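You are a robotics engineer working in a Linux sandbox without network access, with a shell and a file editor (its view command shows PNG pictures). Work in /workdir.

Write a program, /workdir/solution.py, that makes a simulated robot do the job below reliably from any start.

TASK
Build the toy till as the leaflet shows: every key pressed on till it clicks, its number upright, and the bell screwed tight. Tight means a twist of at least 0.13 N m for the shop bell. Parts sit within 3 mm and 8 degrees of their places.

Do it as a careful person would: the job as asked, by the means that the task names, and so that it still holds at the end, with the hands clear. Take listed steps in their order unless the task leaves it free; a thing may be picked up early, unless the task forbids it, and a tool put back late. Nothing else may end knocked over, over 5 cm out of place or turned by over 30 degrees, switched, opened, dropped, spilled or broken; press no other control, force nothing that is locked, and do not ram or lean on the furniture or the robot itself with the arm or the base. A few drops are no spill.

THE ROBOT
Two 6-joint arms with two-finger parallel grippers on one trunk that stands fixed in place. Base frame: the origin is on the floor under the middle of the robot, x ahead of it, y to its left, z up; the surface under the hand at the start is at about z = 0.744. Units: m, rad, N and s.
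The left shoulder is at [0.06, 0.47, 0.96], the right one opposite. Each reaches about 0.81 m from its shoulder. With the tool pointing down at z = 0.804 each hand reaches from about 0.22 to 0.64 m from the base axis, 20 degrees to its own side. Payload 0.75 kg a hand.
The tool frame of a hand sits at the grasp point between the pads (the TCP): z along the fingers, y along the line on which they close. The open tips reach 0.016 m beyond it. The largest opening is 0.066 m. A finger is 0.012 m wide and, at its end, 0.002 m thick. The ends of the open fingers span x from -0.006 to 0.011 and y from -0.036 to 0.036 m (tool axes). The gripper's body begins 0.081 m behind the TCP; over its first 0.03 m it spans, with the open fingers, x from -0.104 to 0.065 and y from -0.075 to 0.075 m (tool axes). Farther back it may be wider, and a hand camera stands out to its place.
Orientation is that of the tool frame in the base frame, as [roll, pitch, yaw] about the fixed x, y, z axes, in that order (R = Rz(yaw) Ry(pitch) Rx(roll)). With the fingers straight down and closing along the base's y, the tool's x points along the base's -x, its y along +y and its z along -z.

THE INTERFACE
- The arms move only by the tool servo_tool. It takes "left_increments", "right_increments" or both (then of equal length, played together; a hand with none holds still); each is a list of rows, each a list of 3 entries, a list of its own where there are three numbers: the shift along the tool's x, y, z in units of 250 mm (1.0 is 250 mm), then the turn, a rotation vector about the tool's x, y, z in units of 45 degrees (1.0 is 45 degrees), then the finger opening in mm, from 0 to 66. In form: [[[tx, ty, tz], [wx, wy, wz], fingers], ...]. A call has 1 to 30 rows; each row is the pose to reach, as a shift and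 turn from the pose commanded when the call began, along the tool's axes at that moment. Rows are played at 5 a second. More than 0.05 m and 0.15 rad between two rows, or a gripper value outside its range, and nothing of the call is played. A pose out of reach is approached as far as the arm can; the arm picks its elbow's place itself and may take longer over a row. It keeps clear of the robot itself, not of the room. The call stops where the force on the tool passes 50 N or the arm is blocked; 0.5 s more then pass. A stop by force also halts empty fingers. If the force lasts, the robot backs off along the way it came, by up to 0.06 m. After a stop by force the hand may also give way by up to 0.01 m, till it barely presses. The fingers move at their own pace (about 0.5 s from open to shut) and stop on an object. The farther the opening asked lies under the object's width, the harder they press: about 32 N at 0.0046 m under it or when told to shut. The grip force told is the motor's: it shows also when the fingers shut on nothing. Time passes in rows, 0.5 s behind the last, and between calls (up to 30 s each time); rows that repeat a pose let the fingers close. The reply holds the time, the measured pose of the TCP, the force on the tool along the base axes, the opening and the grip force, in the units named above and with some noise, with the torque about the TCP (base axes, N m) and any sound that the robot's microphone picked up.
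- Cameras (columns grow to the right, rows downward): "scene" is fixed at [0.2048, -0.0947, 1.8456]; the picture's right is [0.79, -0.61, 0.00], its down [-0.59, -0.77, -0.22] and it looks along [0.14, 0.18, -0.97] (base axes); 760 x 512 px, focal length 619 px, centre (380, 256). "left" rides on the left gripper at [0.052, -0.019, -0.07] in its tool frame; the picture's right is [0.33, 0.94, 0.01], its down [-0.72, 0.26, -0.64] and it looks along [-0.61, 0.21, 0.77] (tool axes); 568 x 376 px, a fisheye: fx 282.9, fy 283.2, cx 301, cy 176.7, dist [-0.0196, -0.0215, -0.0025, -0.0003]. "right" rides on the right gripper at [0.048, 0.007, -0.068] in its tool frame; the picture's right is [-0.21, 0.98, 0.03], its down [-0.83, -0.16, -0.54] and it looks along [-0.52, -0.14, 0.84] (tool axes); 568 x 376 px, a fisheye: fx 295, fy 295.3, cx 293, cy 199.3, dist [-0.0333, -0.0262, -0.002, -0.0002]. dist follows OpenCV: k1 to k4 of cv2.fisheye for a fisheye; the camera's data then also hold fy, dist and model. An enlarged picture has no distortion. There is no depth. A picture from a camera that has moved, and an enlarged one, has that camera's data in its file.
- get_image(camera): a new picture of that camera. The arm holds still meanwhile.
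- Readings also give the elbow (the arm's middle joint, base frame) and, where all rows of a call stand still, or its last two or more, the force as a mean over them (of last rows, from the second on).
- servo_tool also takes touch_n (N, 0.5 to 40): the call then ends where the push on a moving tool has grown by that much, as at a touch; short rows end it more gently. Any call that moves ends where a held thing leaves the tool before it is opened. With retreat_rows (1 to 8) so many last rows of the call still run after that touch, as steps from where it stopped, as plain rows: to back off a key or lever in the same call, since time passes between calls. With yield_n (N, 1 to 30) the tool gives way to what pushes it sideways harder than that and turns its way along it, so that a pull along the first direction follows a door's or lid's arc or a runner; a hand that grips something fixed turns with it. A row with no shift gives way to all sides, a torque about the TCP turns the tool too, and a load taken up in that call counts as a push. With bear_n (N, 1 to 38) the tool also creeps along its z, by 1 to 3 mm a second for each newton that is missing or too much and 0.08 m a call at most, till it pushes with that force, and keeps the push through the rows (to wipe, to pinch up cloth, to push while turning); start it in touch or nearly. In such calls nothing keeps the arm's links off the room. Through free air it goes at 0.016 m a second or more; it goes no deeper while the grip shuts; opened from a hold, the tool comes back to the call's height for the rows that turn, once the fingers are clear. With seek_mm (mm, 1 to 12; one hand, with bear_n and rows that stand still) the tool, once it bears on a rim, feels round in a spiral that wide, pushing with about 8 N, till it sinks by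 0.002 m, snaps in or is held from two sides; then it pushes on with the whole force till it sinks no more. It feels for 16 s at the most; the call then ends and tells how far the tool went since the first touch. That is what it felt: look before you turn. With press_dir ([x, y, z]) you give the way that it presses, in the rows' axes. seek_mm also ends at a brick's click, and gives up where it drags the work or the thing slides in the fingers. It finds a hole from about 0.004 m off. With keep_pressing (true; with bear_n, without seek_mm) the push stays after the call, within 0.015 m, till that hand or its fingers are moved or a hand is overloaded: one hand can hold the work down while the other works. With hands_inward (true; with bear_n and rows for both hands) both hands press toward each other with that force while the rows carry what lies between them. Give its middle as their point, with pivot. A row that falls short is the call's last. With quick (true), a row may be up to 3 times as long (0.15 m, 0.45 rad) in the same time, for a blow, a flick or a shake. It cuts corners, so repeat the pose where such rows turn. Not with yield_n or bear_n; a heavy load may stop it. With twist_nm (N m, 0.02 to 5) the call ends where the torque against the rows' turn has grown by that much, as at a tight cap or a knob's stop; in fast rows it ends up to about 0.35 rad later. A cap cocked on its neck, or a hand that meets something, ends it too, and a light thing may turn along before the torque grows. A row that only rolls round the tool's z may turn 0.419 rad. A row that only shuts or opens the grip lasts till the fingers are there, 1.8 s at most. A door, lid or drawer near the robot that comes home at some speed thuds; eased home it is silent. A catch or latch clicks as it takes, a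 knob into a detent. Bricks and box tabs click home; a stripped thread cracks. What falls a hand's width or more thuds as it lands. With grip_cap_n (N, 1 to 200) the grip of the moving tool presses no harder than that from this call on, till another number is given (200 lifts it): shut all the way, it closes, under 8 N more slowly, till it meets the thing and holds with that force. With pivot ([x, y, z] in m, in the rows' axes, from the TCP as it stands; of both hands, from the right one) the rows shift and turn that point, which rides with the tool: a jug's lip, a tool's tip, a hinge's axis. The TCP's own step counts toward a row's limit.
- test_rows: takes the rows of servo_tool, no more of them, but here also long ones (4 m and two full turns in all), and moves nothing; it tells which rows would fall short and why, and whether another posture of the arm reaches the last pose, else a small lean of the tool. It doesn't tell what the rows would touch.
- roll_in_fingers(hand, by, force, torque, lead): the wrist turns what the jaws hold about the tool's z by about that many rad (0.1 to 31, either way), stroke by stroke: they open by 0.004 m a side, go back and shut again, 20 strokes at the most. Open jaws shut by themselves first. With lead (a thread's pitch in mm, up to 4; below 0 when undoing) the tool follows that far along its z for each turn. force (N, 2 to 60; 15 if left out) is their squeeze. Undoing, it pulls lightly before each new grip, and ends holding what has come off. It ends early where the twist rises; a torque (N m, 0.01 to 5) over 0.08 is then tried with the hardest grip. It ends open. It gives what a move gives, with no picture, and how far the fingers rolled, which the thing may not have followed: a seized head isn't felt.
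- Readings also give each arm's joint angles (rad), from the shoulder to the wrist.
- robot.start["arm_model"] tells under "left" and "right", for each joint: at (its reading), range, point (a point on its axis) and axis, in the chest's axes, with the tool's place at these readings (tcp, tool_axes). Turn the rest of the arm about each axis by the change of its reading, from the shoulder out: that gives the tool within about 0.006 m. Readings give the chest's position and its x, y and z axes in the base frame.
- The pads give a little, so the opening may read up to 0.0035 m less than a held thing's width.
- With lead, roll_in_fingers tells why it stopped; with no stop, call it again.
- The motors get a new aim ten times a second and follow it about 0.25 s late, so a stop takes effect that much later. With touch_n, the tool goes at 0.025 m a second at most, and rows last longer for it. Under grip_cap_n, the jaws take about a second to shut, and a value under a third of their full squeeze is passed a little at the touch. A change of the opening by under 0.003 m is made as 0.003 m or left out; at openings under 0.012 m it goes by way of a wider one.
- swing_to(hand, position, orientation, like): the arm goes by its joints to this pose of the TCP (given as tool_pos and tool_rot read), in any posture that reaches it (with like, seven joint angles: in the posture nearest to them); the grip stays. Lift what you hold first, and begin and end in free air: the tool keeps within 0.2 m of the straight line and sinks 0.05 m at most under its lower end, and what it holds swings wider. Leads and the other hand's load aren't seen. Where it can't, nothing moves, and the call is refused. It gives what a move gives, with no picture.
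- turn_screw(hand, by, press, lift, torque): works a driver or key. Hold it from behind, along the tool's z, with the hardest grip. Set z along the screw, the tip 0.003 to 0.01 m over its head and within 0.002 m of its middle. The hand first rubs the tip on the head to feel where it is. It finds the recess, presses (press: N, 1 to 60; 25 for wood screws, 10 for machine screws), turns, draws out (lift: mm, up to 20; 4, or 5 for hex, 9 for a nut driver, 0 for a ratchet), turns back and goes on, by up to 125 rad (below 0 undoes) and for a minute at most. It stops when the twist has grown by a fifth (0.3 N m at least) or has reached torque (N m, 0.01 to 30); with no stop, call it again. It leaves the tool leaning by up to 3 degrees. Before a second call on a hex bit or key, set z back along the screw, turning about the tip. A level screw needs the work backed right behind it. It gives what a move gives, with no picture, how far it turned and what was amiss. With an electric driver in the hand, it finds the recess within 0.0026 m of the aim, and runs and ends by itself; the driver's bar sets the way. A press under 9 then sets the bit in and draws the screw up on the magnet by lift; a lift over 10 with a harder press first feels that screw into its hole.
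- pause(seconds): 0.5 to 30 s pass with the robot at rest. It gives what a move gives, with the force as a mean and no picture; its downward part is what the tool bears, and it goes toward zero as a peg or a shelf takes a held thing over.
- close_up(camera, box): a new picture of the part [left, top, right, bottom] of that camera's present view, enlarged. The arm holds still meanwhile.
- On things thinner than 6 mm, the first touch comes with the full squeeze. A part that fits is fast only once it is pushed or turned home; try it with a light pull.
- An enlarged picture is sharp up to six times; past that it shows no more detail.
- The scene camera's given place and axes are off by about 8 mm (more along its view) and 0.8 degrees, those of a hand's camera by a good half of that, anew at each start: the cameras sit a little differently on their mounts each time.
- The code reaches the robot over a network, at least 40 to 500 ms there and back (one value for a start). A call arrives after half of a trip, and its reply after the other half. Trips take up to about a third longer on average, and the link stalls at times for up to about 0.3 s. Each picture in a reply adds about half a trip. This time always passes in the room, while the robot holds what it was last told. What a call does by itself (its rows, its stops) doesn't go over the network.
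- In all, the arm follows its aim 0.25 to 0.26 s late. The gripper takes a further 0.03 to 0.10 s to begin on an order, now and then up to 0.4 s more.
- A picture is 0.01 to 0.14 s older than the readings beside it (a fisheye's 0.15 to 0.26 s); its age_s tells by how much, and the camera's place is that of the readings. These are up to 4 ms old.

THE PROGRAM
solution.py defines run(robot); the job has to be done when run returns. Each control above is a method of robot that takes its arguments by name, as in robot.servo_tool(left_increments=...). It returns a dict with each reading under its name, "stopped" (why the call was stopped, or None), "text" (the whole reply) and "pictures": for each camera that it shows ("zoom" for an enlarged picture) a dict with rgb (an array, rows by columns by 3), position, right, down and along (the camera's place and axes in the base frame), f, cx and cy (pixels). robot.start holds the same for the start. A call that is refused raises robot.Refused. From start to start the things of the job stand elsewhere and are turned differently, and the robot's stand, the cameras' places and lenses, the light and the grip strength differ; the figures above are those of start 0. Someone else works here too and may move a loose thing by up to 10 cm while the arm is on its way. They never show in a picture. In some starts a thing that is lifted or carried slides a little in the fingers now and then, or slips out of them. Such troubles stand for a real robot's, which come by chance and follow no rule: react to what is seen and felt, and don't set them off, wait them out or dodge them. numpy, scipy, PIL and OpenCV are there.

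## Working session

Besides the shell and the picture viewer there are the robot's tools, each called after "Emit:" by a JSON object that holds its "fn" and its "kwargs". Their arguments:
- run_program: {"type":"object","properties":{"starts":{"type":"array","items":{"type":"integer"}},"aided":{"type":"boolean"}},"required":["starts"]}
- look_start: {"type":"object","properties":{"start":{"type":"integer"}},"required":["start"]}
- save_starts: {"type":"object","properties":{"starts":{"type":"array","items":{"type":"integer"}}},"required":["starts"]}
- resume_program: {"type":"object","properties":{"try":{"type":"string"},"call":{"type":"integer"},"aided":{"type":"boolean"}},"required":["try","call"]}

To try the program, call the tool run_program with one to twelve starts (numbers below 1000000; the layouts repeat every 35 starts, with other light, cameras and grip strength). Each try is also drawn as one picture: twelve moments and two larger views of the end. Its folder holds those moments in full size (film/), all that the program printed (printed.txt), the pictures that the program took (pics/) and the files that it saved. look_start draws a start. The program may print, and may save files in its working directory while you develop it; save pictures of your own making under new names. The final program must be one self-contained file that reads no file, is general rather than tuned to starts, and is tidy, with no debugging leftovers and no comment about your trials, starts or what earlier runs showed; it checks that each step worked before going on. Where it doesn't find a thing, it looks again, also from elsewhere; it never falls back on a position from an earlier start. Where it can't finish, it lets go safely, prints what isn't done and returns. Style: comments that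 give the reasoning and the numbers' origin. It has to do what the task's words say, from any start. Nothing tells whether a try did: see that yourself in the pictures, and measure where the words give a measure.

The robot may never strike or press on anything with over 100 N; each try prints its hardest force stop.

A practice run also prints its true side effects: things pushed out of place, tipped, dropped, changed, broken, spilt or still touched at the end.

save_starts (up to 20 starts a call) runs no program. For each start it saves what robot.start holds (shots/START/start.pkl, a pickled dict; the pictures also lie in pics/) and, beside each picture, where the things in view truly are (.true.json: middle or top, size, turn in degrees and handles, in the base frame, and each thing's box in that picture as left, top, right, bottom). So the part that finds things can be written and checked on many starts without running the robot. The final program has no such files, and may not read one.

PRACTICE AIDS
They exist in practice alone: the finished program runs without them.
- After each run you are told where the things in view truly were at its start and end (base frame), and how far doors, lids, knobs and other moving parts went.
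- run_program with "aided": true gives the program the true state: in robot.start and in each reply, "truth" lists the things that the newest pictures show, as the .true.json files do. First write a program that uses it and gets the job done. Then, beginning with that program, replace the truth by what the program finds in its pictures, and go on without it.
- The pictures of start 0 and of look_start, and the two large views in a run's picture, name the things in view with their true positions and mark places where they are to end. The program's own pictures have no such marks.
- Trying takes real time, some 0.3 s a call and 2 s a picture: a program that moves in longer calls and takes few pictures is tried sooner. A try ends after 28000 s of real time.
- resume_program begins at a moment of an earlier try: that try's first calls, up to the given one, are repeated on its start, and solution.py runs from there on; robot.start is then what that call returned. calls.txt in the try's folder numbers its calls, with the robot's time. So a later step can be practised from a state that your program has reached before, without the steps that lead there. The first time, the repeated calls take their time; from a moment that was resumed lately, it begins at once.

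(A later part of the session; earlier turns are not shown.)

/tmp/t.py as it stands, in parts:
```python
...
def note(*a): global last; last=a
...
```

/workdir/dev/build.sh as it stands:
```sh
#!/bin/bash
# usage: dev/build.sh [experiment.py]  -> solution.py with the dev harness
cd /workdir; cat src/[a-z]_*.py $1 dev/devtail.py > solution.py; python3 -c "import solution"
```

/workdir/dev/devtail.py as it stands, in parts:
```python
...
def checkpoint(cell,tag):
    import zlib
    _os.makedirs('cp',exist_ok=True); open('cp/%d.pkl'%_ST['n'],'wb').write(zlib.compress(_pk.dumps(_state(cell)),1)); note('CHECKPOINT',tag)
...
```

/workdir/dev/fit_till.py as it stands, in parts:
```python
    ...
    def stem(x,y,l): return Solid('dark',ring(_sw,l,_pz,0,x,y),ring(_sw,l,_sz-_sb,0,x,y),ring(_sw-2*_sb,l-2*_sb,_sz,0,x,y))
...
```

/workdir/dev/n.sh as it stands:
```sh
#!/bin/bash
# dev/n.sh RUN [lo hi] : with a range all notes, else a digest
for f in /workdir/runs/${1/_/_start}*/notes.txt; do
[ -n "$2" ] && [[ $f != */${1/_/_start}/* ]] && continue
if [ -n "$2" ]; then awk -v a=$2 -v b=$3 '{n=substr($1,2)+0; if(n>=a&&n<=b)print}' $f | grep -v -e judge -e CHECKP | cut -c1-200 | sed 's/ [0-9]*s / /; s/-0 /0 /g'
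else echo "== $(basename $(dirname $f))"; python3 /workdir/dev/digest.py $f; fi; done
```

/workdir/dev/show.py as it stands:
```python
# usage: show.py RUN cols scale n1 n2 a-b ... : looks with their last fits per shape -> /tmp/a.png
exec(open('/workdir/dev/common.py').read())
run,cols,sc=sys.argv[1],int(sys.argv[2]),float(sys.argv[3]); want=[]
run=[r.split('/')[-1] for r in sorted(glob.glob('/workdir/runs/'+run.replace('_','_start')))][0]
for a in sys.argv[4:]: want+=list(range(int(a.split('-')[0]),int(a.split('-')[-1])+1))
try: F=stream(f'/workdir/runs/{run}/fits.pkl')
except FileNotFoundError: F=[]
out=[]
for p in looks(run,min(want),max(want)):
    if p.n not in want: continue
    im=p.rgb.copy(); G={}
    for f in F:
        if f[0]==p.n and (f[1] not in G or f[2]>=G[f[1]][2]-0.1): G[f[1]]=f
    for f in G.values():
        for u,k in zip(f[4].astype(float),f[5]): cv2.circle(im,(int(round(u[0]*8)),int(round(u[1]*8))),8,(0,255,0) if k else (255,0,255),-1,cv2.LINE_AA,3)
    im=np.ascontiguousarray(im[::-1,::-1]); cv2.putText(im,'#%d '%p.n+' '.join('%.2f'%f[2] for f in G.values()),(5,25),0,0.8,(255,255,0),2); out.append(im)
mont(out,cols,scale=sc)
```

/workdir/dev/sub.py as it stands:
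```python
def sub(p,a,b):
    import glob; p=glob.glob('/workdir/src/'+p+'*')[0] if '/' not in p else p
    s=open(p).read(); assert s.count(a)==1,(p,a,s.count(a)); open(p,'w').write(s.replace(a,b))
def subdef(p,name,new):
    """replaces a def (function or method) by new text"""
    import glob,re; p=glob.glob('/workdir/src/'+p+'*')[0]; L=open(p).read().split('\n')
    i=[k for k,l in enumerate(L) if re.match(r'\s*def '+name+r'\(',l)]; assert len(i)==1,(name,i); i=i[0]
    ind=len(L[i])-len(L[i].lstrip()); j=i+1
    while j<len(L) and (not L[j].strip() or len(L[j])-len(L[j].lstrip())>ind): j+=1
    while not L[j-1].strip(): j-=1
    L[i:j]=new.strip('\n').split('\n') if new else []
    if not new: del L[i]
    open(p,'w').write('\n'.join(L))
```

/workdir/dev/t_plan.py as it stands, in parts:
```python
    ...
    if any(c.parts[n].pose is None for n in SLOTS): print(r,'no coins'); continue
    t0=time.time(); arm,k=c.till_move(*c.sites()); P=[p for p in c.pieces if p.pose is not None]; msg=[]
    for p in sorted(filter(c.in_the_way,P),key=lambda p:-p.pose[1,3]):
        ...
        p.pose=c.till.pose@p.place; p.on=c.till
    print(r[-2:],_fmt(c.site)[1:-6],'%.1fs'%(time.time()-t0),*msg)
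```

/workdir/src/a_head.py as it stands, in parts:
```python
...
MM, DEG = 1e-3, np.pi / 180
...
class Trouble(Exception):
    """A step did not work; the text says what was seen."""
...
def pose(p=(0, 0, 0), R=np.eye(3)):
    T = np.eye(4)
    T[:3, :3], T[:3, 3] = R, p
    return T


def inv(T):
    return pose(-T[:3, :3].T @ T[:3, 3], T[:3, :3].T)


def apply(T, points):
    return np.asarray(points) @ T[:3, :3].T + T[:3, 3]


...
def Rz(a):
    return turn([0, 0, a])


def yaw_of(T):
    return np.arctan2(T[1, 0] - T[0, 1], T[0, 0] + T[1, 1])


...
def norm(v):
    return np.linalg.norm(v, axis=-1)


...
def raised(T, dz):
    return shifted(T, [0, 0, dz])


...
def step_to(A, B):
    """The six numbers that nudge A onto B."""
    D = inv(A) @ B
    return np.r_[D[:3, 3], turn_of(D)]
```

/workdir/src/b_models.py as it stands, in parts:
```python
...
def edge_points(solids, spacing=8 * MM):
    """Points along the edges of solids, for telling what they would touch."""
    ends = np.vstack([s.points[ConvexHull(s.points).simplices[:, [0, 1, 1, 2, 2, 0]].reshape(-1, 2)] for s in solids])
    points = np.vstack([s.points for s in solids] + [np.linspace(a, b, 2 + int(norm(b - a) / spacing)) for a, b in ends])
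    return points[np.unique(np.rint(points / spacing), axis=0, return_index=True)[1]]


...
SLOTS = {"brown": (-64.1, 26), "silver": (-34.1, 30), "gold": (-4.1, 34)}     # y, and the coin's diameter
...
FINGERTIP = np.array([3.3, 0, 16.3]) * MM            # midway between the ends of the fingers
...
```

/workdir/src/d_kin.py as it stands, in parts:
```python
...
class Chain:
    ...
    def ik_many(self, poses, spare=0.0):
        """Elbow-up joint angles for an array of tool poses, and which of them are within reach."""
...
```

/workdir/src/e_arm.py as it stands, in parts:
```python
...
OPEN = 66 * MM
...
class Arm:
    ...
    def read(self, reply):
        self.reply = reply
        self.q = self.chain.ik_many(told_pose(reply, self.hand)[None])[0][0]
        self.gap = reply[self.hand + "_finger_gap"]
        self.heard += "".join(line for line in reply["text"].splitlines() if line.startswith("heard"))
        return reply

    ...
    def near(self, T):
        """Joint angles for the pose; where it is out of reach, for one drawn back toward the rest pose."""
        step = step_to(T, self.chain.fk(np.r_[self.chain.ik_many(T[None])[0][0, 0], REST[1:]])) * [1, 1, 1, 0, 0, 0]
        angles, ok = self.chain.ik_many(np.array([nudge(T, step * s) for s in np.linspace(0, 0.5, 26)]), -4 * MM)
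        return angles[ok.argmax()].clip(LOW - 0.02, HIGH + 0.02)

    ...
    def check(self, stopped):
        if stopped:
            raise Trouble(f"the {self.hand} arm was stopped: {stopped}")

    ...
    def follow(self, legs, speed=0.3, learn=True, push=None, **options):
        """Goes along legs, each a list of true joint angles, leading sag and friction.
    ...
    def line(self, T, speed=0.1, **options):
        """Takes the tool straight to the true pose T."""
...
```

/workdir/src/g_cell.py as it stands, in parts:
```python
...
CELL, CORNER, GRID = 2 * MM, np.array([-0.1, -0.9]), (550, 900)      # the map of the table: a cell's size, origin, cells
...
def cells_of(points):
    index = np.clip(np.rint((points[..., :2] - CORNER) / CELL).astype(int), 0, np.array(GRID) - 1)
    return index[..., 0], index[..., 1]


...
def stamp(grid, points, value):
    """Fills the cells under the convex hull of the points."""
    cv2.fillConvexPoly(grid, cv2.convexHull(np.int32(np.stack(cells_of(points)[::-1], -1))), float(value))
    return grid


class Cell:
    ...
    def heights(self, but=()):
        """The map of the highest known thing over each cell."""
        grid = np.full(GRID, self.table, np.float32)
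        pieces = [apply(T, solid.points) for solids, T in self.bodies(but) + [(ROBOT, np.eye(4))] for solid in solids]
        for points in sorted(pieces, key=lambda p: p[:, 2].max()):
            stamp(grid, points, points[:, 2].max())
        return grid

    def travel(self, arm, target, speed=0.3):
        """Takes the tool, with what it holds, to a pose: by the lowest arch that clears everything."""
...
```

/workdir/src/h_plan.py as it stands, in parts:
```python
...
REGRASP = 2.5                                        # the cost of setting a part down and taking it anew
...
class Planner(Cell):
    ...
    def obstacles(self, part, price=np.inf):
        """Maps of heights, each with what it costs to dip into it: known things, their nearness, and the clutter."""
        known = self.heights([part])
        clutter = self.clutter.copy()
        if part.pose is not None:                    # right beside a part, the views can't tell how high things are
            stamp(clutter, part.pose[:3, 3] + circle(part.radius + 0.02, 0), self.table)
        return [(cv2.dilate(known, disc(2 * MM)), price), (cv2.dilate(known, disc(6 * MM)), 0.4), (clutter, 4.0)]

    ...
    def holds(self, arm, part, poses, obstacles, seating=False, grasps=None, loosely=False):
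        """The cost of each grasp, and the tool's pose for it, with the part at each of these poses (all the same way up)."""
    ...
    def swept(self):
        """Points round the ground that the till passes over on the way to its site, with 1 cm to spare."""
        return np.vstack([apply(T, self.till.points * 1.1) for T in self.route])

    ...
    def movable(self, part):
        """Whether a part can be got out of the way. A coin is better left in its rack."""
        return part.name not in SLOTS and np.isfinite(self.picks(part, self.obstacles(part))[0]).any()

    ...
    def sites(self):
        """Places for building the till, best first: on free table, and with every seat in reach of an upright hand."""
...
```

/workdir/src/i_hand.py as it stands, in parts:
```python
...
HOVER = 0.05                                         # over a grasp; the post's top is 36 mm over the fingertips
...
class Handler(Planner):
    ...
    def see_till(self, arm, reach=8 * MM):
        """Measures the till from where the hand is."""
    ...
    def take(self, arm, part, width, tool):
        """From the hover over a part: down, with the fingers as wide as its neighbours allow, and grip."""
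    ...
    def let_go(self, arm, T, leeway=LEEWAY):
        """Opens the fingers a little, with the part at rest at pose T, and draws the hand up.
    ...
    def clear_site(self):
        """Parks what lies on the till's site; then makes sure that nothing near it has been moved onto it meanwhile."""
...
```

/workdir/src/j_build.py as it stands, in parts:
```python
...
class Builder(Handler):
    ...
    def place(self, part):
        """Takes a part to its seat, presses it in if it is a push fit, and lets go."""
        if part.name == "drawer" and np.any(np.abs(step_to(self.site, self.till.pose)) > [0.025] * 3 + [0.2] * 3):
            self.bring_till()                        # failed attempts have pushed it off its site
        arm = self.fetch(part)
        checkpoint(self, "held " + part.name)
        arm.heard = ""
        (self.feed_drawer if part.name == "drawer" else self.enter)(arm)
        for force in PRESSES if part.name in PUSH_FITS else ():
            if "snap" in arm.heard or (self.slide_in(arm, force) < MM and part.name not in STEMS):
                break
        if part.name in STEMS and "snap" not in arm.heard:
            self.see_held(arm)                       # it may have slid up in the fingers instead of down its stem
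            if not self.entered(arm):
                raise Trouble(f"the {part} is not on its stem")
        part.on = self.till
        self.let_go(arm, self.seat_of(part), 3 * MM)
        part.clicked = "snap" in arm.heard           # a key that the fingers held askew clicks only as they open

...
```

```bash
cd /workdir && cat > /tmp/e.py <<'E'
exec(open('/workdir/dev/sub.py').read())
subdef('i_hand','till_move','''
    def carries(self, arm, route, obstacles):
        """For each grasp, the costs of carrying the till from the start of a route to each of its poses, and from each to its end."""
        till = self.till
        tips = till.grasps[:, :3, 3] + till.grasps[:, :3, :3] @ FINGERTIP
        cost, tools = self.holds(arm, till, route, obstacles)
        cost += 30 * norm(tips[:, :2] * (1 - np.abs(till.grasps[:, :2, 1])))             # off its middle, it would swivel between the pads
        # A stretched arm barely lifts the till. Leaning the tool brings the wrist, 0.2 m behind it, nearer the shoulder.
        cost += (np.maximum(norm(tools[..., :2, 3] - 0.2 * tools[..., :2, 2] - arm.chain.shoulder[:2]) - 0.48, 0) / 0.04) ** 2
        angles = arm.chain.ik_many((route[:, None] @ till.grasps).reshape(-1, 4, 4))[0].reshape(*cost.shape, 6)
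        breaks = np.cumsum(np.isinf(cost) | (np.abs(np.diff(angles, axis=0, prepend=angles[:1])).max(2) > 0.7), 0)
        return np.where(breaks == 0, cost[0] + cost, np.inf), np.where(breaks == breaks[-1], cost + cost[-1], np.inf)

    def till_move(self, sites, prices):
        """Settles on one of these sites and on the route there, on which the till may be set down once for a fresh grasp.

        Gives the first leg: the arm, its grasp's number, and the till's poses.
        """
        till, obstacles, arms, least = self.till, self.obstacles(self.till), list(self.arms.values()), np.inf
        no_room = ~self.floor | (self.heights([till, *filter(self.movable, self.pieces)]) > self.table + MM)
        ground = np.vstack([share * edge_points(till.solids[:1]) for share in np.linspace(0.2, 1.1, 7)])
        for site, price in zip(sites, prices):
            if price >= least:
                break
            shift, angle = (site - till.pose)[:3, 3], yaw_of(site @ inv(till.pose))
            route = np.array([pose(till.pose[:3, 3] + s * shift, Rz(s * s * angle) @ till.pose[:3, :3]) for s in np.linspace(0, 1, 13)])
            there, onward = np.stack([self.carries(arm, route, obstacles) for arm in arms], 1)
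            stops = [np.inf if no_room[cells_of(apply(T, ground))].any() else 2 * REGRASP for T in route[1:-1]]
            totals = price + there + np.r_[np.inf, stops + onward.min((0, 2))[1:-1], 0][:, None]
            if totals.min() < least:
                a, stop, k = np.unravel_index(totals.argmin(), totals.shape)
                least, self.site, self.route = totals.min(), site, route
        if np.isinf(least):
            self.site = None
            raise Trouble("no hand can carry the till")
        note("till_move", least, arms[a].hand, till.grasps[k], self.site, stop)
        return arms[a], k, self.route[:stop + 1]
''')
subdef('i_hand','bring_till','''
    def carry_till(self, arm, k, route):
        """Carries the till along a route by a key's stem."""
        till = self.till
        grasp, arm.opening = till.grasps[k], OPEN
        self.travel(arm, raised(till.pose @ grasp, HOVER))
        self.see_till(arm)
        passed = np.maximum(self.heights([till]), self.clutter)[stamp(np.zeros(GRID, np.uint8), self.swept(), 1) > 0]
        lift = np.clip(passed.max() - self.table + 0.025, 0.04, 0.085)
        way = [arm.near(raised(T @ grasp, lift)) for T in route]
        self.take(arm, till, till.widths[k], till.pose @ grasp)
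        # So loaded, the joints' friction alone can read as enough force for a stop; then the way is taken up again.
        for _ in range(4):
            if not arm.follow([way[:1], way], 0.05) or not arm.holding:
                break
            way = way[np.argmin(norm(way - arm.angles)):]
        arm.load = 0.0
        if not arm.holding or norm((arm.tool - route[-1] @ grasp)[:2, 3]) > 0.03:
            raise Trouble("the till could not be carried to its site")
        arm.check(arm.line(route[-1] @ grasp, 0.04, learn=False))
        self.let_go(arm, route[-1])
        self.see_till(arm, 0.02)

    def bring_till(self):
        """Clears a site that both hands reach, and brings the till there."""
        if self.site is None:
            self.till_move(*self.sites())
        for _ in range(3):
            leg = self.till_move([self.site], [0])
            self.clear_site()
            checkpoint(self, "parked")
            self.carry_till(*leg)
            if np.all(np.abs(step_to(self.site, self.till.pose)) < [0.015] * 3 + [0.15] * 3):
                self.site, self.route = self.till.pose, [self.till.pose]
                return
        raise Trouble("the till has not come to its site")
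''')
sub('h_plan','''        known = self.heights([part])
''','''        known = self.heights([part] + self.pieces * (part is self.till))         # no piece is left in the till's way
''')
sub('h_plan','''return part.name not in SLOTS and np.isfinite''','''return part.pose is not None and part.name not in SLOTS and np.isfinite''')
E
python3 /tmp/e.py; sed -i "s/arm,k=c.till_move(\*c.sites());/S,C=c.sites(); note=lambda *a: a[0]=='till_move' and globals().update(TM=a); arm,k,leg=c.till_move(S,C);/; s/print(r\[-2:\],/print(r[-2:],'%.0f %.0f'%(C[0],TM[1]),len(leg),arm.hand[0],/" dev/t_plan.py; time OMP_NUM_THREADS=1 python3 dev/t_plan.py
```

```text
36 18 21 13 l 420.0 -0.0 736.7 y-165.0 2.4s total 1 9 2 roll bell post | left | -0|
60 15 26 8 l 400.0 20.0 739.8 y-165.0 3.9s 3 1 2 0 5 4 8 9 | left | -0|
61 13 18 13 r 400.0 -0.0 731.0 y-165.0 3.3s 3 6 total 7 1 0 8 roll | left | -0| bell+1 9+1
63 19 22 13 l 400.0 20.0 731.1 y180.0 2.9s 0 total 8 5 2 7 6 3 bell roll | left | 70|
64 17 19 13 r 400.0 -60.0 732.6 y-165.0 3.2s total 5 drawer 3 4 0 9 7 roll 2 | left | -0| bell+1
65 12 15 13 r 360.0 -0.0 748.4 y180.0 2.5s 5 2 7 3 total roll | left | 55| 4+1 6+1 1+1
66 11 12 13 r 380.0 -20.0 738.9 y-165.0 2.1s 7 2 9 1 3 | left | 0| drawer+1 total+1
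67 14 19 13 l 360.0 80.0 730.9 y180.0 2.5s total 2 5 9 0 1 post | left | 160|
70 7 11 13 r 380.0 -0.0 745.2 y-165.0 3.0s 9 5 0 2 | left | 0| bell+1 8+1
72 12 20 13 r 380.0 -0.0 740.8 y-165.0 3.2s 7 0 4 2 8 3 bell | left | -0| display+1
73 13 14 13 r 360.0 -0.0 741.8 y180.0 2.1s 9 2 6 5 3 7 0 1 | left | 16|
74 16 20 13 r 400.0 -0.0 736.7 y-165.0 2.7s 8 5 0 1 4 total 9 display | left | 0| 7+1
75 15 26 9 l 400.0 20.0 747.1 y-165.0 3.0s total 6 0 5 9 display 2 | left | 0|
76 21 29 13 r 380.0 20.0 741.7 y-165.0 2.5s 2 post 3 9 total 6 0 | left | 160|
77 9 12 13 l 380.0 -0.0 734.8 y-165.0 2.4s total 9 1 bell | left | 40| 5+1
78 25 37 9 r 420.0 -20.0 743.6 y-150.0 3.2s 4 9 8 5 1 2 3 6 post | left | -0|
79 17 25 13 r 420.0 -0.0 747.0 y-165.0 3.5s 5 drawer 6 total 0 9 3 bell | left | 0|
80 11 16 13 r 400.0 -0.0 740.6 y-165.0 3.1s total 5 0 2 9 3 | left | 55| bell+1
81 13 25 8 l 360.0 20.0 735.4 y180.0 3.1s total 1 4 6 7 0 8 roll | left | 20|
82 17 20 13 r 420.0 -0.0 743.1 y-165.0 2.0s 3 5 2 | left | 0| display+1
83 12 19 13 r 380.0 20.0 733.3 y-165.0 2.8s 3 8 0 5 4 6 2 roll display | left | -0|
84 12 27 7 r 380.0 -20.0 740.7 y-165.0 4.4s total 0 8 6 7 1 roll | left | 0|
85 15 20 13 r 400.0 -0.0 733.1 y-150.0 2.2s 9 8 1 5 | left | -0| display+1
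032_start86 no coins
87 13 16 13 r 380.0 -20.0 739.5 y-165.0 2.4s 4 8 0 3 2 total | left | 0| 9+1
88 10 18 13 r 360.0 -0.0 740.2 y180.0 3.2s 4 total 7 9 3 8 roll | left | -0| 5+1
89 13 22 13 l 400.0 -0.0 738.9 y-150.0 3.8s 4 2 total 7 5 6 1 bell | left | 0| display+1
90 12 14 13 r 360.0 -0.0 747.6 y180.0 2.4s 2 6 total 4 9 3 1 7 5 0 | left | 21|
91 23 42 7 l 420.0 -0.0 728.3 y180.0 3.7s total 5 7 3 6 9 roll 1 bell | left | 14| 2+1
92 6 8 13 r 360.0 -0.0 740.9 y180.0 1.9s 1 2 6 8 9 | left | 0|
93 9 11 13 r 340.0 -0.0 745.4 y180.0 2.5s 6 9 5 0 3 total 7 4 1 | left | -0|
94 8 12 13 r 360.0 -0.0 733.5 y180.0 2.4s 7 4 2 5 9 | left | 0|
real	1m39.885s
user	1m30.852s
sys	0m8.944s
```

```bash
cd /workdir && dev/build.sh && df -h . | tail -1 && du -sh runs && rm -rf runs/030_* runs/033_* runs/034_* && du -sh runs
```

```text
/dev/vda        252G  7.4G   74G  10% /
5.4G	runs
3.8G	runs
```

Emit:
{"fn": "run_program", "kwargs": {"starts": [97,68,69,126,95,113,96,98]}}

```text
start 97: the program ran to its end; ended at 1284 s after 1042 calls; force stops 0; side effects: none; picture: runs/036_start97/film.png
truly, at the start (base frame, m): till body middle [0.48, -0.068, 0.768], turned -80.0 degrees; cash insert middle [0.565, 0.237, 0.747], turned -78.0 degrees; display post middle [0.509, -0.569, 0.762], turned 29.0 degrees; price display middle [0.287, -0.284, 0.749], turned 74.0 degrees; paper roll middle [0.26, -0.085, 0.745], turned -74.0 degrees; gold play coin middle [0.369, -0.243, 0.75], turned -93.0 degrees; silver play coin middle [0.368, -0.335, 0.748], turned 89.0 degrees; brown play coin middle [0.369, -0.29, 0.746], turned 89.0 degrees; number five key middle [0.422, 0.125, 0.737], turned -125.0 degrees; number seven key middle [0.356, -0.041, 0.737],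 turned -167.0 degrees; number two key middle [0.584, 0.1, 0.737], turned 15.0 degrees; number nine key middle [0.351, 0.217, 0.737], turned 143.0 degrees; number one key middle [0.315, 0.421, 0.737], turned -31.0 degrees; number zero key middle [0.417, 0.082, 0.737], turned 6.0 degrees; number eight key middle [0.265, 0.201, 0.737], turned -165.0 degrees; number three key middle [0.247, 0.355, 0.737], turned -128.0 degrees
truly, at the end (base frame, m): till body middle [0.373, 0.01, 0.768], turned -167.0 degrees; cash insert middle [0.366, 0.044, 0.752], turned -167.0 degrees; display post middle [0.432, -0.036, 0.812], turned 13.0 degrees; price display middle [0.432, -0.036, 0.851], turned -167.0 degrees; paper roll middle [0.311, -0.056, 0.798], turned -166.0 degrees; gold play coin middle [0.295, -0.004, 0.795], turned 13.0 degrees; silver play coin middle [0.289, 0.025, 0.793], turned -167.0 degrees; brown play coin middle [0.283, 0.053, 0.791], turned -166.0 degrees; number five key middle [0.414, 0.042, 0.786], turned -167.0 degrees; number seven key middle [0.456, 0.015, 0.786], turned -167.0 degrees; number two key middle [0.406, 0.076, 0.786], turned -167.0 degrees; number nine key middle [0.387, 0.0, 0.786], turned -167.0 degrees; number one key middle [0.44, 0.084, 0.786], turned -167.0 degrees; number zero key middle [0.336, 0.06, 0.786], turned -167.0 degrees; number eight key middle [0.422, 0.007, 0.786], turned -167.0 degrees; number three key middle [0.372, 0.068, 0.786], turned -167.0 degrees
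bell: tightened with 0.20 N m
The till is built.
real 1292 s, cpu 58 s, 417 MB

start 68: the program ran to its end; ended at 1277 s after 925 calls; force stops 0; side effects: none; picture: runs/036_start68/film.png
truly, at the start (base frame, m): till body middle [0.466, 0.087, 0.777], turned 94.0 degrees; cash insert middle [0.522, 0.346, 0.756], turned -93.0 degrees; display post middle [0.613, -0.192, 0.771], turned -172.0 degrees; price display middle [0.254, -0.227, 0.759], turned -162.0 degrees; paper roll middle [0.329, -0.349, 0.755], turned 147.0 degrees; gold play coin middle [0.344, -0.163, 0.76], turned 81.0 degrees; silver play coin middle [0.332, -0.251, 0.758], turned 82.0 degrees; brown play coin middle [0.338, -0.208, 0.756], turned 82.0 degrees; number five key middle [0.728, 0.328, 0.747], turned -77.0 degrees; number seven key middle [0.244, 0.439, 0.747], turned 145.0 degrees; number two key middle [0.341, 0.13, 0.747], turned -12.0 degrees; number nine key middle [0.573, 0.222, 0.747], turned 109.0 degrees; number one key middle [0.231, 0.172, 0.747], turned -5.0 degrees; number zero key middle [0.374, 0.238, 0.747], turned 133.0 degrees; number eight key middle [0.246, 0.491, 0.747], turned -64.0 degrees; number three key middle [0.422, 0.323, 0.747], turned -95.0 degrees
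truly, at the end (base frame, m): till body middle [0.363, 0.044, 0.777], turned 179.0 degrees; cash insert middle [0.364, 0.077, 0.762], turned 179.0 degrees; display post middle [0.408, -0.013, 0.819], turned 180.0 degrees; price display middle [0.408, -0.013, 0.857], turned 180.0 degrees; paper roll middle [0.29, -0.004, 0.806], turned 0.0 degrees; gold play coin middle [0.286, 0.049, 0.803], turned 180.0 degrees; silver play coin middle [0.288, 0.076, 0.801], turned 180.0 degrees; brown play coin middle [0.288, 0.105, 0.8], turned 179.0 degrees; number five key middle [0.408, 0.064, 0.794], turned 180.0 degrees; number seven key middle [0.442, 0.03, 0.794], turned 179.0 degrees; number two key middle [0.409, 0.098, 0.794], turned 180.0 degrees; number nine key middle [0.374, 0.031, 0.794], turned 180.0 degrees; number one key middle [0.443, 0.098, 0.794], turned -180.0 degrees; number zero key middle [0.339, 0.099, 0.794], turned 180.0 degrees; number eight key middle [0.408, 0.03, 0.794], turned 179.0 degrees; number three key middle [0.375, 0.099, 0.794], turned 180.0 degrees
bell: tightened with 0.23 N m
The till is built.
real 1269 s, cpu 44 s, 451 MB

start 69: the program ran to its end; ended at 1261 s after 964 calls; force stops 0; side effects: none; picture: runs/036_start69/film.png
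truly, at the start (base frame, m): till body middle [0.5, 0.023, 0.777], turned -83.0 degrees; cash insert middle [0.563, 0.293, 0.757], turned -27.0 degrees; display post middle [0.364, -0.015, 0.772], turned 43.0 degrees; price display middle [0.548, -0.277, 0.76], turned 173.0 degrees; paper roll middle [0.286, -0.096, 0.756], turned 134.0 degrees; gold play coin middle [0.351, -0.265, 0.76], turned 98.0 degrees; silver play coin middle [0.339, -0.178, 0.758], turned 98.0 degrees; brown play coin middle [0.345, -0.222, 0.757], turned 94.0 degrees; number five key middle [0.346, 0.274, 0.748], turned 163.0 degrees; number seven key middle [0.325, 0.114, 0.748], turned -9.0 degrees; number two key middle [0.361, 0.493, 0.748], turned -28.0 degrees; number nine key middle [0.433, 0.191, 0.748], turned 59.0 degrees; number one key middle [0.319, 0.192, 0.748], turned 125.0 degrees; number zero key middle [0.425, 0.322, 0.748], turned 16.0 degrees; number eight key middle [0.323, 0.343, 0.748], turned 94.0 degrees; number three key middle [0.479, 0.542, 0.748], turned 11.0 degrees
truly, at the end (base frame, m): till body middle [0.36, -0.017, 0.777], turned 176.0 degrees; cash insert middle [0.364, 0.016, 0.762], turned 176.0 degrees; display post middle [0.401, -0.076, 0.819], turned -4.0 degrees; price display middle [0.401, -0.076, 0.857], turned 176.0 degrees; paper roll middle [0.285, -0.059, 0.806], turned 176.0 degrees; gold play coin middle [0.286, -0.007, 0.803], turned 176.0 degrees; silver play coin middle [0.288, 0.021, 0.801], turned 176.0 degrees; brown play coin middle [0.291, 0.049, 0.8], turned 176.0 degrees; number five key middle [0.407, 0.0, 0.795], turned 176.0 degrees; number seven key middle [0.437, -0.036, 0.795], turned 175.0 degrees; number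 two key middle [0.409, 0.034, 0.795], turned 175.0 degrees; number nine key middle [0.37, -0.031, 0.795], turned 176.0 degrees; number one key middle [0.443, 0.031, 0.795], turned 176.0 degrees; number zero key middle [0.34, 0.039, 0.795], turned 176.0 degrees; number eight key middle [0.404, -0.033, 0.795], turned 175.0 degrees; number three key middle [0.376, 0.036, 0.795], turned 176.0 degrees
the till is not seen where it was
bell: tightened with 0.21 N m
The till is built.
real 1233 s, cpu 44 s, 440 MB

start 126: the program ran to its end; ended at 805 s after 577 calls; force stops 0; side effects: none; picture: runs/036_start126/film.png
truly, at the start (base frame, m): till body middle [0.57, 0.018, 0.773], turned 84.0 degrees; cash insert middle [0.591, 0.424, 0.749], turned 112.0 degrees; display post middle [0.414, -0.369, 0.767], turned 59.0 degrees; price display middle [0.589, -0.311, 0.753], turned 151.0 degrees; paper roll middle [0.345, 0.065, 0.748], turned 79.0 degrees; gold play coin middle [0.395, -0.158, 0.754], turned 99.0 degrees; silver play coin middle [0.412, -0.258, 0.751], turned 99.0 degrees; brown play coin middle [0.404, -0.209, 0.749], turned 99.0 degrees; number five key middle [0.327, 0.228, 0.739], turned 92.0 degrees; number seven key middle [0.439, 0.218, 0.739], turned -109.0 degrees; number two key middle [0.647, 0.184, 0.739], turned -35.0 degrees; number nine key middle [0.33, 0.134, 0.739], turned 104.0 degrees; number one key middle [0.403, 0.054, 0.739], turned 20.0 degrees; number zero key middle [0.415, 0.348, 0.739], turned 91.0 degrees; number eight key middle [0.673, 0.28, 0.739], turned -144.0 degrees; number three key middle [0.477, 0.201, 0.739], turned 154.0 degrees
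truly, at the end (base frame, m): till body middle [0.555, 0.035, 0.773], turned 87.0 degrees; cash insert middle [0.591, 0.424, 0.749], turned 112.0 degrees; display post middle [0.414, -0.369, 0.767], turned 59.0 degrees; price display middle [0.589, -0.311, 0.753], turned 151.0 degrees; paper roll middle [0.319, -0.157, 0.748], turned 0.0 degrees; gold play coin middle [0.395, -0.158, 0.754], turned 99.0 degrees; silver play coin middle [0.412, -0.258, 0.751], turned 99.0 degrees; brown play coin middle [0.404, -0.209, 0.749], turned 99.0 degrees; number five key middle [0.471, 0.547, 0.739], turned -150.0 degrees; number seven key middle [0.351, 0.3, 0.739], turned -30.0 degrees; number two key middle [0.647, 0.184, 0.739], turned -35.0 degrees; number nine key middle [0.36, 0.45, 0.739], turned 91.0 degrees; number one key middle [0.392, 0.586, 0.739], turned 90.0 degrees; number zero key middle [0.415, 0.348, 0.739], turned 91.0 degrees; number eight key middle [0.673, 0.28, 0.739], turned -144.0 degrees; number three key middle [0.465, 0.298, 0.739], turned 151.0 degrees
the fingers don't get down beside the till
the fingers don't get down beside the till
the fingers don't get down beside the till
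the fingers don't get down beside the till
the fingers don't get down beside the till
Stopped: the fingers don't get down beside the till. Not done: drawer, bell, key 7, key 8, key 9, key 4, key 5, key 6, key 1, key 2, key 3, key 0, key total, brown coin, silver coin, gold coin, roll, post, display
real 679 s, cpu 38 s, 464 MB

start 95: the program ran to its end; ended at 1434 s after 1119 calls; force stops 0; side effects: none; picture: runs/036_start95/film.png
truly, at the start (base frame, m): till body middle [0.537, 0.008, 0.782], turned -74.0 degrees; cash insert middle [0.538, 0.337, 0.758], turned -166.0 degrees; display post middle [0.337, -0.198, 0.775], turned -105.0 degrees; price display middle [0.606, -0.438, 0.761], turned -19.0 degrees; paper roll middle [0.541, -0.348, 0.757], turned -80.0 degrees; gold play coin middle [0.401, -0.287, 0.762], turned 105.0 degrees; silver play coin middle [0.428, -0.385, 0.76], turned 105.0 degrees; brown play coin middle [0.415, -0.337, 0.758], turned 105.0 degrees; number five key middle [0.298, 0.055, 0.748], turned 36.0 degrees; number seven key middle [0.56, 0.213, 0.748], turned 101.0 degrees; number two key middle [0.302, 0.133, 0.748], turned 37.0 degrees; number nine key middle [0.373, -0.024, 0.748], turned -113.0 degrees; number one key middle [0.437, 0.147, 0.748], turned -108.0 degrees; number zero key middle [0.326, 0.103, 0.748], turned -149.0 degrees; number eight key middle [0.324, 0.0, 0.748], turned -127.0 degrees; number three key middle [0.36, 0.197, 0.748], turned 28.0 degrees
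truly, at the end (base frame, m): till body middle [0.407, 0.018, 0.782], turned -166.0 degrees; cash insert middle [0.399, 0.055, 0.764], turned -166.0 degrees; display post middle [0.473, -0.032, 0.83], turned -76.0 degrees; price display middle [0.473, -0.032, 0.873], turned -166.0 degrees; paper roll middle [0.341, -0.056, 0.815], turned 14.0 degrees; gold play coin middle [0.322, 0.0, 0.812], turned 14.0 degrees; silver play coin middle [0.316, 0.032, 0.809], turned 14.0 degrees; brown play coin middle [0.306, 0.063, 0.807], turned -165.0 degrees; number five key middle [0.451, 0.054, 0.802], turned -166.0 degrees; number seven key middle [0.498, 0.026, 0.802], turned -166.0 degrees; number two key middle [0.442, 0.091, 0.802], turned -166.0 degrees; number nine key middle [0.424, 0.006, 0.802], turned -166.0 degrees; number one key middle [0.479, 0.101, 0.802], turned -165.0 degrees; number zero key middle [0.365, 0.071, 0.802], turned -166.0 degrees; number eight key middle [0.461, 0.016, 0.802], turned -166.0 degrees; number three key middle [0.404, 0.081, 0.802], turned -166.0 degrees
bell: tightened with 0.23 N m
the key 6 doesn't go into its seat
The till is built.
real 1420 s, cpu 62 s, 414 MB

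start 113: the program ran to its end; ended at 2920 s after 1342 calls; force stops 0; side effects: none; picture: runs/036_start113/film.png
truly, at the start (base frame, m): till body middle [0.598, -0.096, 0.783], turned -69.0 degrees; cash insert middle [0.577, 0.301, 0.76], turned -165.0 degrees; display post middle [0.38, -0.157, 0.777], turned 24.0 degrees; price display middle [0.328, -0.277, 0.763], turned 108.0 degrees; paper roll middle [0.612, -0.407, 0.758], turned 0.0 degrees; gold play coin middle [0.42, -0.418, 0.764], turned -76.0 degrees; silver play coin middle [0.395, -0.32, 0.762], turned -76.0 degrees; brown play coin middle [0.408, -0.37, 0.76], turned 104.0 degrees; number five key middle [0.308, 0.069, 0.75], turned 85.0 degrees; number seven key middle [0.466, 0.205, 0.75], turned -82.0 degrees; number two key middle [0.428, 0.007, 0.75], turned -4.0 degrees; number nine key middle [0.322, 0.167, 0.75], turned -89.0 degrees; number one key middle [0.394, 0.069, 0.75], turned 62.0 degrees; number zero key middle [0.46, 0.312, 0.75], turned 95.0 degrees; number eight key middle [0.478, 0.099, 0.75], turned -157.0 degrees; number three key middle [0.437, -0.074, 0.75], turned 16.0 degrees
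truly, at the end (base frame, m): till body middle [0.415, -0.03, 0.783], turned -151.0 degrees; cash insert middle [0.397, 0.004, 0.766], turned -151.0 degrees; display post middle [0.311, -0.173, 0.777], turned 90.0 degrees; price display middle [0.328, -0.277, 0.763], turned 108.0 degrees; paper roll middle [0.612, -0.407, 0.758], turned 0.0 degrees; gold play coin middle [0.42, -0.418, 0.764], turned -76.0 degrees; silver play coin middle [0.395, -0.32, 0.762], turned -76.0 degrees; brown play coin middle [0.408, -0.37, 0.76], turned 104.0 degrees; number five key middle [0.449, 0.016, 0.803], turned -151.0 degrees; number seven key middle [0.501, 0.001, 0.803], turned -151.0 degrees; number two key middle [0.43, 0.05, 0.803], turned -151.0 degrees; number nine key middle [0.433, -0.036, 0.803], turned -151.0 degrees; number one key middle [0.464, 0.069, 0.803], turned -151.0 degrees; number zero key middle [0.36, 0.012, 0.803], turned -151.0 degrees; number eight key middle [0.467, -0.018, 0.803], turned -152.0 degrees; number three key middle [0.396, 0.031, 0.803], turned -151.0 degrees
bell: tightened with 0.21 N m
the key total is not seen in its seat
the key total is not to be found
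the key total is not to be found
the key total is not to be found
the key total is not to be found
the key total is not to be found
Stopped: the key total is not to be found. Not done: key total, brown coin, silver coin, gold coin, roll, post, display
real 3312 s, cpu 1320 s, 362 MB

start 96: the program ran to its end; ended at 61 s after 50 calls; force stops 0; side effects: none; picture: runs/036_start96/film.png
truly, at the start (base frame, m): till body middle [0.548, -0.081, 0.769], turned -103.0 degrees; cash insert middle [0.601, 0.227, 0.748], turned -10.0 degrees; display post middle [0.5, -0.471, 0.764], turned -6.0 degrees; price display middle [0.604, -0.412, 0.751], turned -91.0 degrees; paper roll middle [0.408, -0.167, 0.747], turned 42.0 degrees; gold play coin middle [0.414, -0.284, 0.752], turned 99.0 degrees; brown play coin middle [0.421, -0.33, 0.748], turned 99.0 degrees; number five key middle [0.469, 0.47, 0.738], turned 45.0 degrees; number seven key middle [0.496, 0.125, 0.738], turned 74.0 degrees; number two key middle [0.474, 0.271, 0.738], turned -157.0 degrees; number nine key middle [0.295, 0.417, 0.738], turned -93.0 degrees; number one key middle [0.349, 0.031, 0.738], turned 59.0 degrees; number zero key middle [0.426, -0.034, 0.738], turned -17.0 degrees; number eight key middle [0.314, -0.076, 0.738], turned 162.0 degrees; number three key middle [0.462, 0.157, 0.738], turned 114.0 degrees; number six key middle [0.386, 0.156, 0.738], turned 0.0 degrees
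truly, at the end (base frame, m): till body middle [0.534, -0.015, 0.769], turned -105.0 degrees; cash insert middle [0.601, 0.227, 0.748], turned -10.0 degrees; display post middle [0.5, -0.471, 0.764], turned -6.0 degrees; price display middle [0.604, -0.412, 0.751], turned -91.0 degrees; paper roll middle [0.408, -0.167, 0.747], turned 42.0 degrees; gold play coin middle [0.414, -0.284, 0.752], turned 99.0 degrees; silver play coin middle [0.428, -0.375, 0.75], turned -78.0 degrees; brown play coin middle [0.421, -0.33, 0.748], turned 99.0 degrees; number five key middle [0.469, 0.47, 0.738], turned 45.0 degrees; number seven key middle [0.496, 0.125, 0.738], turned 74.0 degrees; number two key middle [0.474, 0.271, 0.738], turned -157.0 degrees; number nine key middle [0.295, 0.417, 0.738], turned -93.0 degrees; number one key middle [0.349, 0.031, 0.738], turned 59.0 degrees; number zero key middle [0.426, -0.034, 0.738], turned -17.0 degrees; number eight key middle [0.314, -0.076, 0.738], turned 162.0 degrees; number three key middle [0.462, 0.157, 0.738], turned 114.0 degrees
Stopped: the views of the till don't agree. Not done: drawer, bell, key 7, key 8, key 9, key 4, key 5, key 6, key 1, key 2, key 3, key 0, key total, brown coin, silver coin, gold coin, roll, post, display
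real 55 s, cpu 5 s, 129 MB

start 98: the program ran to its end; ended at 1574 s after 1022 calls; force stops 0; side effects: none; picture: runs/036_start98/film.png
truly, at the start (base frame, m): till body middle [0.534, 0.08, 0.77], turned -84.0 degrees; cash insert middle [0.529, 0.422, 0.748], turned 129.0 degrees; display post middle [0.673, 0.114, 0.764], turned 133.0 degrees; price display middle [0.584, -0.19, 0.751], turned 131.0 degrees; paper roll middle [0.343, -0.106, 0.747], turned 82.0 degrees; gold play coin middle [0.372, -0.289, 0.752], turned -92.0 degrees; silver play coin middle [0.375, -0.196, 0.75], turned -92.0 degrees; brown play coin middle [0.374, -0.243, 0.748], turned 88.0 degrees; number five key middle [0.398, 0.207, 0.739], turned -93.0 degrees; number seven key middle [0.396, 0.12, 0.739], turned 93.0 degrees; number two key middle [0.31, 0.196, 0.739], turned -95.0 degrees; number nine key middle [0.293, 0.393, 0.739], turned 5.0 degrees; number one key middle [0.568, 0.287, 0.739], turned -178.0 degrees; number zero key middle [0.32, 0.248, 0.739], turned 35.0 degrees; number eight key middle [0.434, 0.235, 0.739], turned 162.0 degrees; number three key middle [0.379, -0.014, 0.739], turned -36.0 degrees
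truly, at the end (base frame, m): till body middle [0.398, 0.021, 0.77], turned 179.0 degrees; cash insert middle [0.399, 0.056, 0.754], turned 179.0 degrees; display post middle [0.445, -0.039, 0.815], turned 89.0 degrees; price display middle [0.445, -0.039, 0.854], turned 180.0 degrees; paper roll middle [0.321, -0.03, 0.801], turned 180.0 degrees; gold play coin middle [0.318, 0.025, 0.798], turned -1.0 degrees; silver play coin middle [0.32, 0.055, 0.796], turned -1.0 degrees; brown play coin middle [0.32, 0.085, 0.794], turned 179.0 degrees; number five key middle [0.446, 0.042, 0.789], turned 179.0 degrees; number seven key middle [0.481, 0.006, 0.789], turned 180.0 degrees; number two key middle [0.446, 0.078, 0.789], turned 179.0 degrees; number nine key middle [0.41, 0.007, 0.789], turned 180.0 degrees; number one key middle [0.482, 0.077, 0.789], turned 180.0 degrees; number zero key middle [0.373, 0.078, 0.789], turned 180.0 degrees; number eight key middle [0.446, 0.006, 0.789], turned 179.0 degrees; number three key middle [0.411, 0.078, 0.789], turned 179.0 degrees
bell: tightened with 0.20 N m
The till is built.
real 1439 s, cpu 52 s, 419 MB
```

```bash
cd /workdir && dev/n.sh 036_ | cut -c1-170; grep -n "proud total" runs/036_start113/notes.txt; n=$(grep -m1 TROUBLE runs/036_start126/notes.txt | cut -d' ' -f1 | tr -d '#'); dev/n.sh 036_126 $((n-12)) $((n+25)); grep till_move runs/036_start126/notes.txt | head -3
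```

```text
== 036_start113
#838 see_held total 0.86 21.4 [-6.2 2.6 7.4 -20.4 2.2 5.9] 
#848 see_held total 0.46 20.4 [-6.8 0.01 -6.9 -0.02 0.48 0.11] 
#854 poke right 1.4 <0.0 3.3 24.3 y-90.0 t180.0> 
#881 TROUBLE the key total is not seen in its seat x7
#976 find total 0 None x6
#1340 2894s picks 24 | tries drawer:6 | proud 13 bell:-2.3 total:4.8
== 036_start126
#260 find 6 0.95 <504.6 188.7 737.7 y8.1 t0.0> 
#412 TROUBLE the fingers don't get down beside the till x6
#573 798s picks 10 | tries | proud 0
== 036_start68
#171 find total 0.86 <239.5 51.2 745.1 y28.6 t0.0> 
#436 find 7 0.93 <234.3 382.4 745.1 y148.1 t0.0> 
#441 [left hand out of reach, approached as far as the arm can: row 5 (row 5: the arm would meet the robot's body; short by 0.004  x4
#923 1272s picks 24 | tries drawer:6 5:5 1:2 0:2 | proud 19 bell:-1.3 total:-1.8 gold:-1.2
== 036_start69
#428 [stopped in row 2 (right hand): the held thing left the tool; the commanded pose is now the measured one] 
#436 TROUBLE the till is not seen where it was 
#814 see_held silver 0.97 3.5 [-1.3 0 3.2 0.08 0.01 0.03] 
#838 see_held gold 0.98 3.5 [-0.15 0.01 4.6 -0.18 -0.01 -0.02] 
#933 poke left 1.8 <0.0 -75.6 27.8 y-90.0 t172.0> 
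#962 1257s picks 27 | tries drawer:6 bell:2 gold:2 | proud 19 drawer:-1.1 bell:-1.0 0:1.4 silver:-1.2
== 036_start95
#665 see_held 5 0.95 21.7 [-2 -0 0.06 -0.03 188 0] 
#693 see_held 5 0.83 21.7 [2.3 -0.01 -1.1 -0.03 -201 -0.01] 
#719 see_held 6 0.89 21.7 [-3 -0 0.29 -0.05 358 0.01] 
#784 TROUBLE the key 6 doesn't go into its seat 
#1036 see_held roll 0.99 32.9 [0.13 0.03 3.4 -0 0.99 0.21] 
#1116 1428s picks 30 | tries drawer:6 5:5 6:9 brown:2 | proud 19 drawer:-1.2 total:-1.4
== 036_start96
#50 61s picks 0 | tries | proud 0
== 036_start97
#222 find bell 0.82 <331.7 -112.3 735.8 y4.9 t0.0> 
#229 find display 1 <292.0 -280.7 748.5 y73.7 t0.0> 
#980 see_held post 0.98 20.2 [0.69 -0.07 -3.8 -0.51 -9.6 -0.01] 
#1003 see_held display 0.98 22 [4.6 -0.45 -1.2 -13 -5 -13.6] 
#1040 1279s picks 29 | tries drawer:6 gold:2 | proud 19
== 036_start98
#1020 1568s picks 30 | tries drawer:6 bell:2 | proud 19 4:-1.0
603:#854 1101s proud total 0.83 <2.2 0.7 -4.9 y-1.0 t0.1>
607:#867 1121s proud total 0.52 <-0.0 -0.0 7.5 y-0.4 t0.0>
609:#870 1124s proud total 0.48 <-0.3 -0.0 8.4 y7.9 t0.1>
611:#873 1128s proud total 0.24 <-0.1 -0.1 9.8 y-0.7 t0.0>
613:#877 1133s proud total 0.55 <-0.4 -0.1 8.0 y7.8 t0.1>
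615:#881 1139s proud total 0.53 <-0.6 -0.0 4.8 y0.6 t0.1>
#400 see_again 7 0.97 [0.35 0.13 0 0 0 0.13]
#402 see_again 0 0.97 [-0.06 0.06 0 0 0 3]
#404 see_again drawer 0.92 [-0.27 0.27 0 0 0 0.32]
#407 see_till 0.99 [-0.69 1.1 -0.4 6.4 0.24 -0.93]
#412 steer 3 [-3.7 5.1 -16.2]
#412 TROUBLE the fingers don't get down beside the till
#417 find_till_again 1 <564.9 20.8 729.5 y83.5 t0.5>
#417 till_move 18.1 left <28.0 8.0 64.6 y-90.0 t127.5> <420.0 -0.0 729.6 y180.0 t0.0> 6
#420 coin silver [-0.16 0 0.26] 1
#420 coin brown [-0.3 -0.57 -0.64] 1
#420 coin gold [-0.03 -0.06 -0.48] 0.97
#420 see_again gold 0.97 [0.1 -0.03 0.01 -2.1 0 0.65]
#422 see_again roll 1 [-0.25 -0.08 0 0 0 -0.17]
#426 see_again 2 0.96 [0.07 0.13 0 0 0 -1.1]
#428 see_again 6 0.95 [0.21 0.02 0 0 0 -0.37]
#430 see_again 3 0.96 [0.02 0.01 0 0 0 -2.2]
#432 see_again 7 0.97 [-0.05 -0.43 0 0 0 0.34]
#434 see_again 0 0.97 [0.13 0.1 0 0 0 -3.4]
#436 see_again drawer 0.93 [0.3 -0.18 0 0 0 -0.14]
#191 176s till_move 42.3 left <28.0 8.0 64.6 y-90.0 t127.5> <420.0 -0.0 729.6 y180.0 t0.0> 6
#191 176s till_move 18.4 left <28.0 8.0 64.6 y-90.0 t127.5> <420.0 -0.0 729.6 y180.0 t0.0> 6
#417 535s till_move 18.1 left <28.0 8.0 64.6 y-90.0 t127.5> <420.0 -0.0 729.6 y180.0 t0.0> 6
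```

```bash
cd /workdir && dev/n.sh 036_113 828 866; OMP_NUM_THREADS=1 python3 dev/show.py 036_113 4 0.55 835 838 841 848 853 854 866 867
```

```text
#828 see_again total 0.84 [0.08 0.15 0 0 0 3.6]
#831 steer 1 [0.23 0.15 -0.83]
#832 grip total 21.4 22.5 33.1
#834 see_held total 0.92 21.4 [-0.84 0.02 1.3 0.01 5.4 0.33]
#837 see_till 0.89 [0.42 1.1 0.01 -3.8 -5.7 -1.7]
#838 see_held total 0.86 21.4 [-6.2 2.6 7.4 -20.4 2.2 5.9]
#840 see_till 0.9 [0.26 -0.61 -0.5 1.5 -0.77 -0.21]
#842 steer 2 [0.08 0.19 0.9]
#843 slide_in total 2 <-0.2 0.1 4.6 y-0.1 t0.3>
#844 slide_in total 10 <0.1 4.1 4.6 y0.2 t0.7>
#845 slide_in total 18 <-0.2 -0.7 4.3 y-0.4 t0.2>
#846 slide_in total 27 <0.5 2.1 3.9 y0.2 t0.6>
#847 slide_in total 36 <0.2 -7.2 -12.4 y-0.3 t1.9>
#848 see_held total 0.46 20.4 [-6.8 0.01 -6.9 -0.02 0.48 0.11]
#853 see_till 0.86 [-0.23 0.28 0.5 -3.9 0.14 -0.31]
#854 proud total 0.83 <2.2 0.7 -4.9 y-1.0 t0.1>
#854 poke right 1.4 <0.0 3.3 24.3 y-90.0 t180.0>
#859 see_till 0.83 [0.22 -0.38 -2 11.8 1.6 0.99]
#866 see_till 0.81 [0.2 -0.65 0.06 -2.8 0.42 0.08]
```

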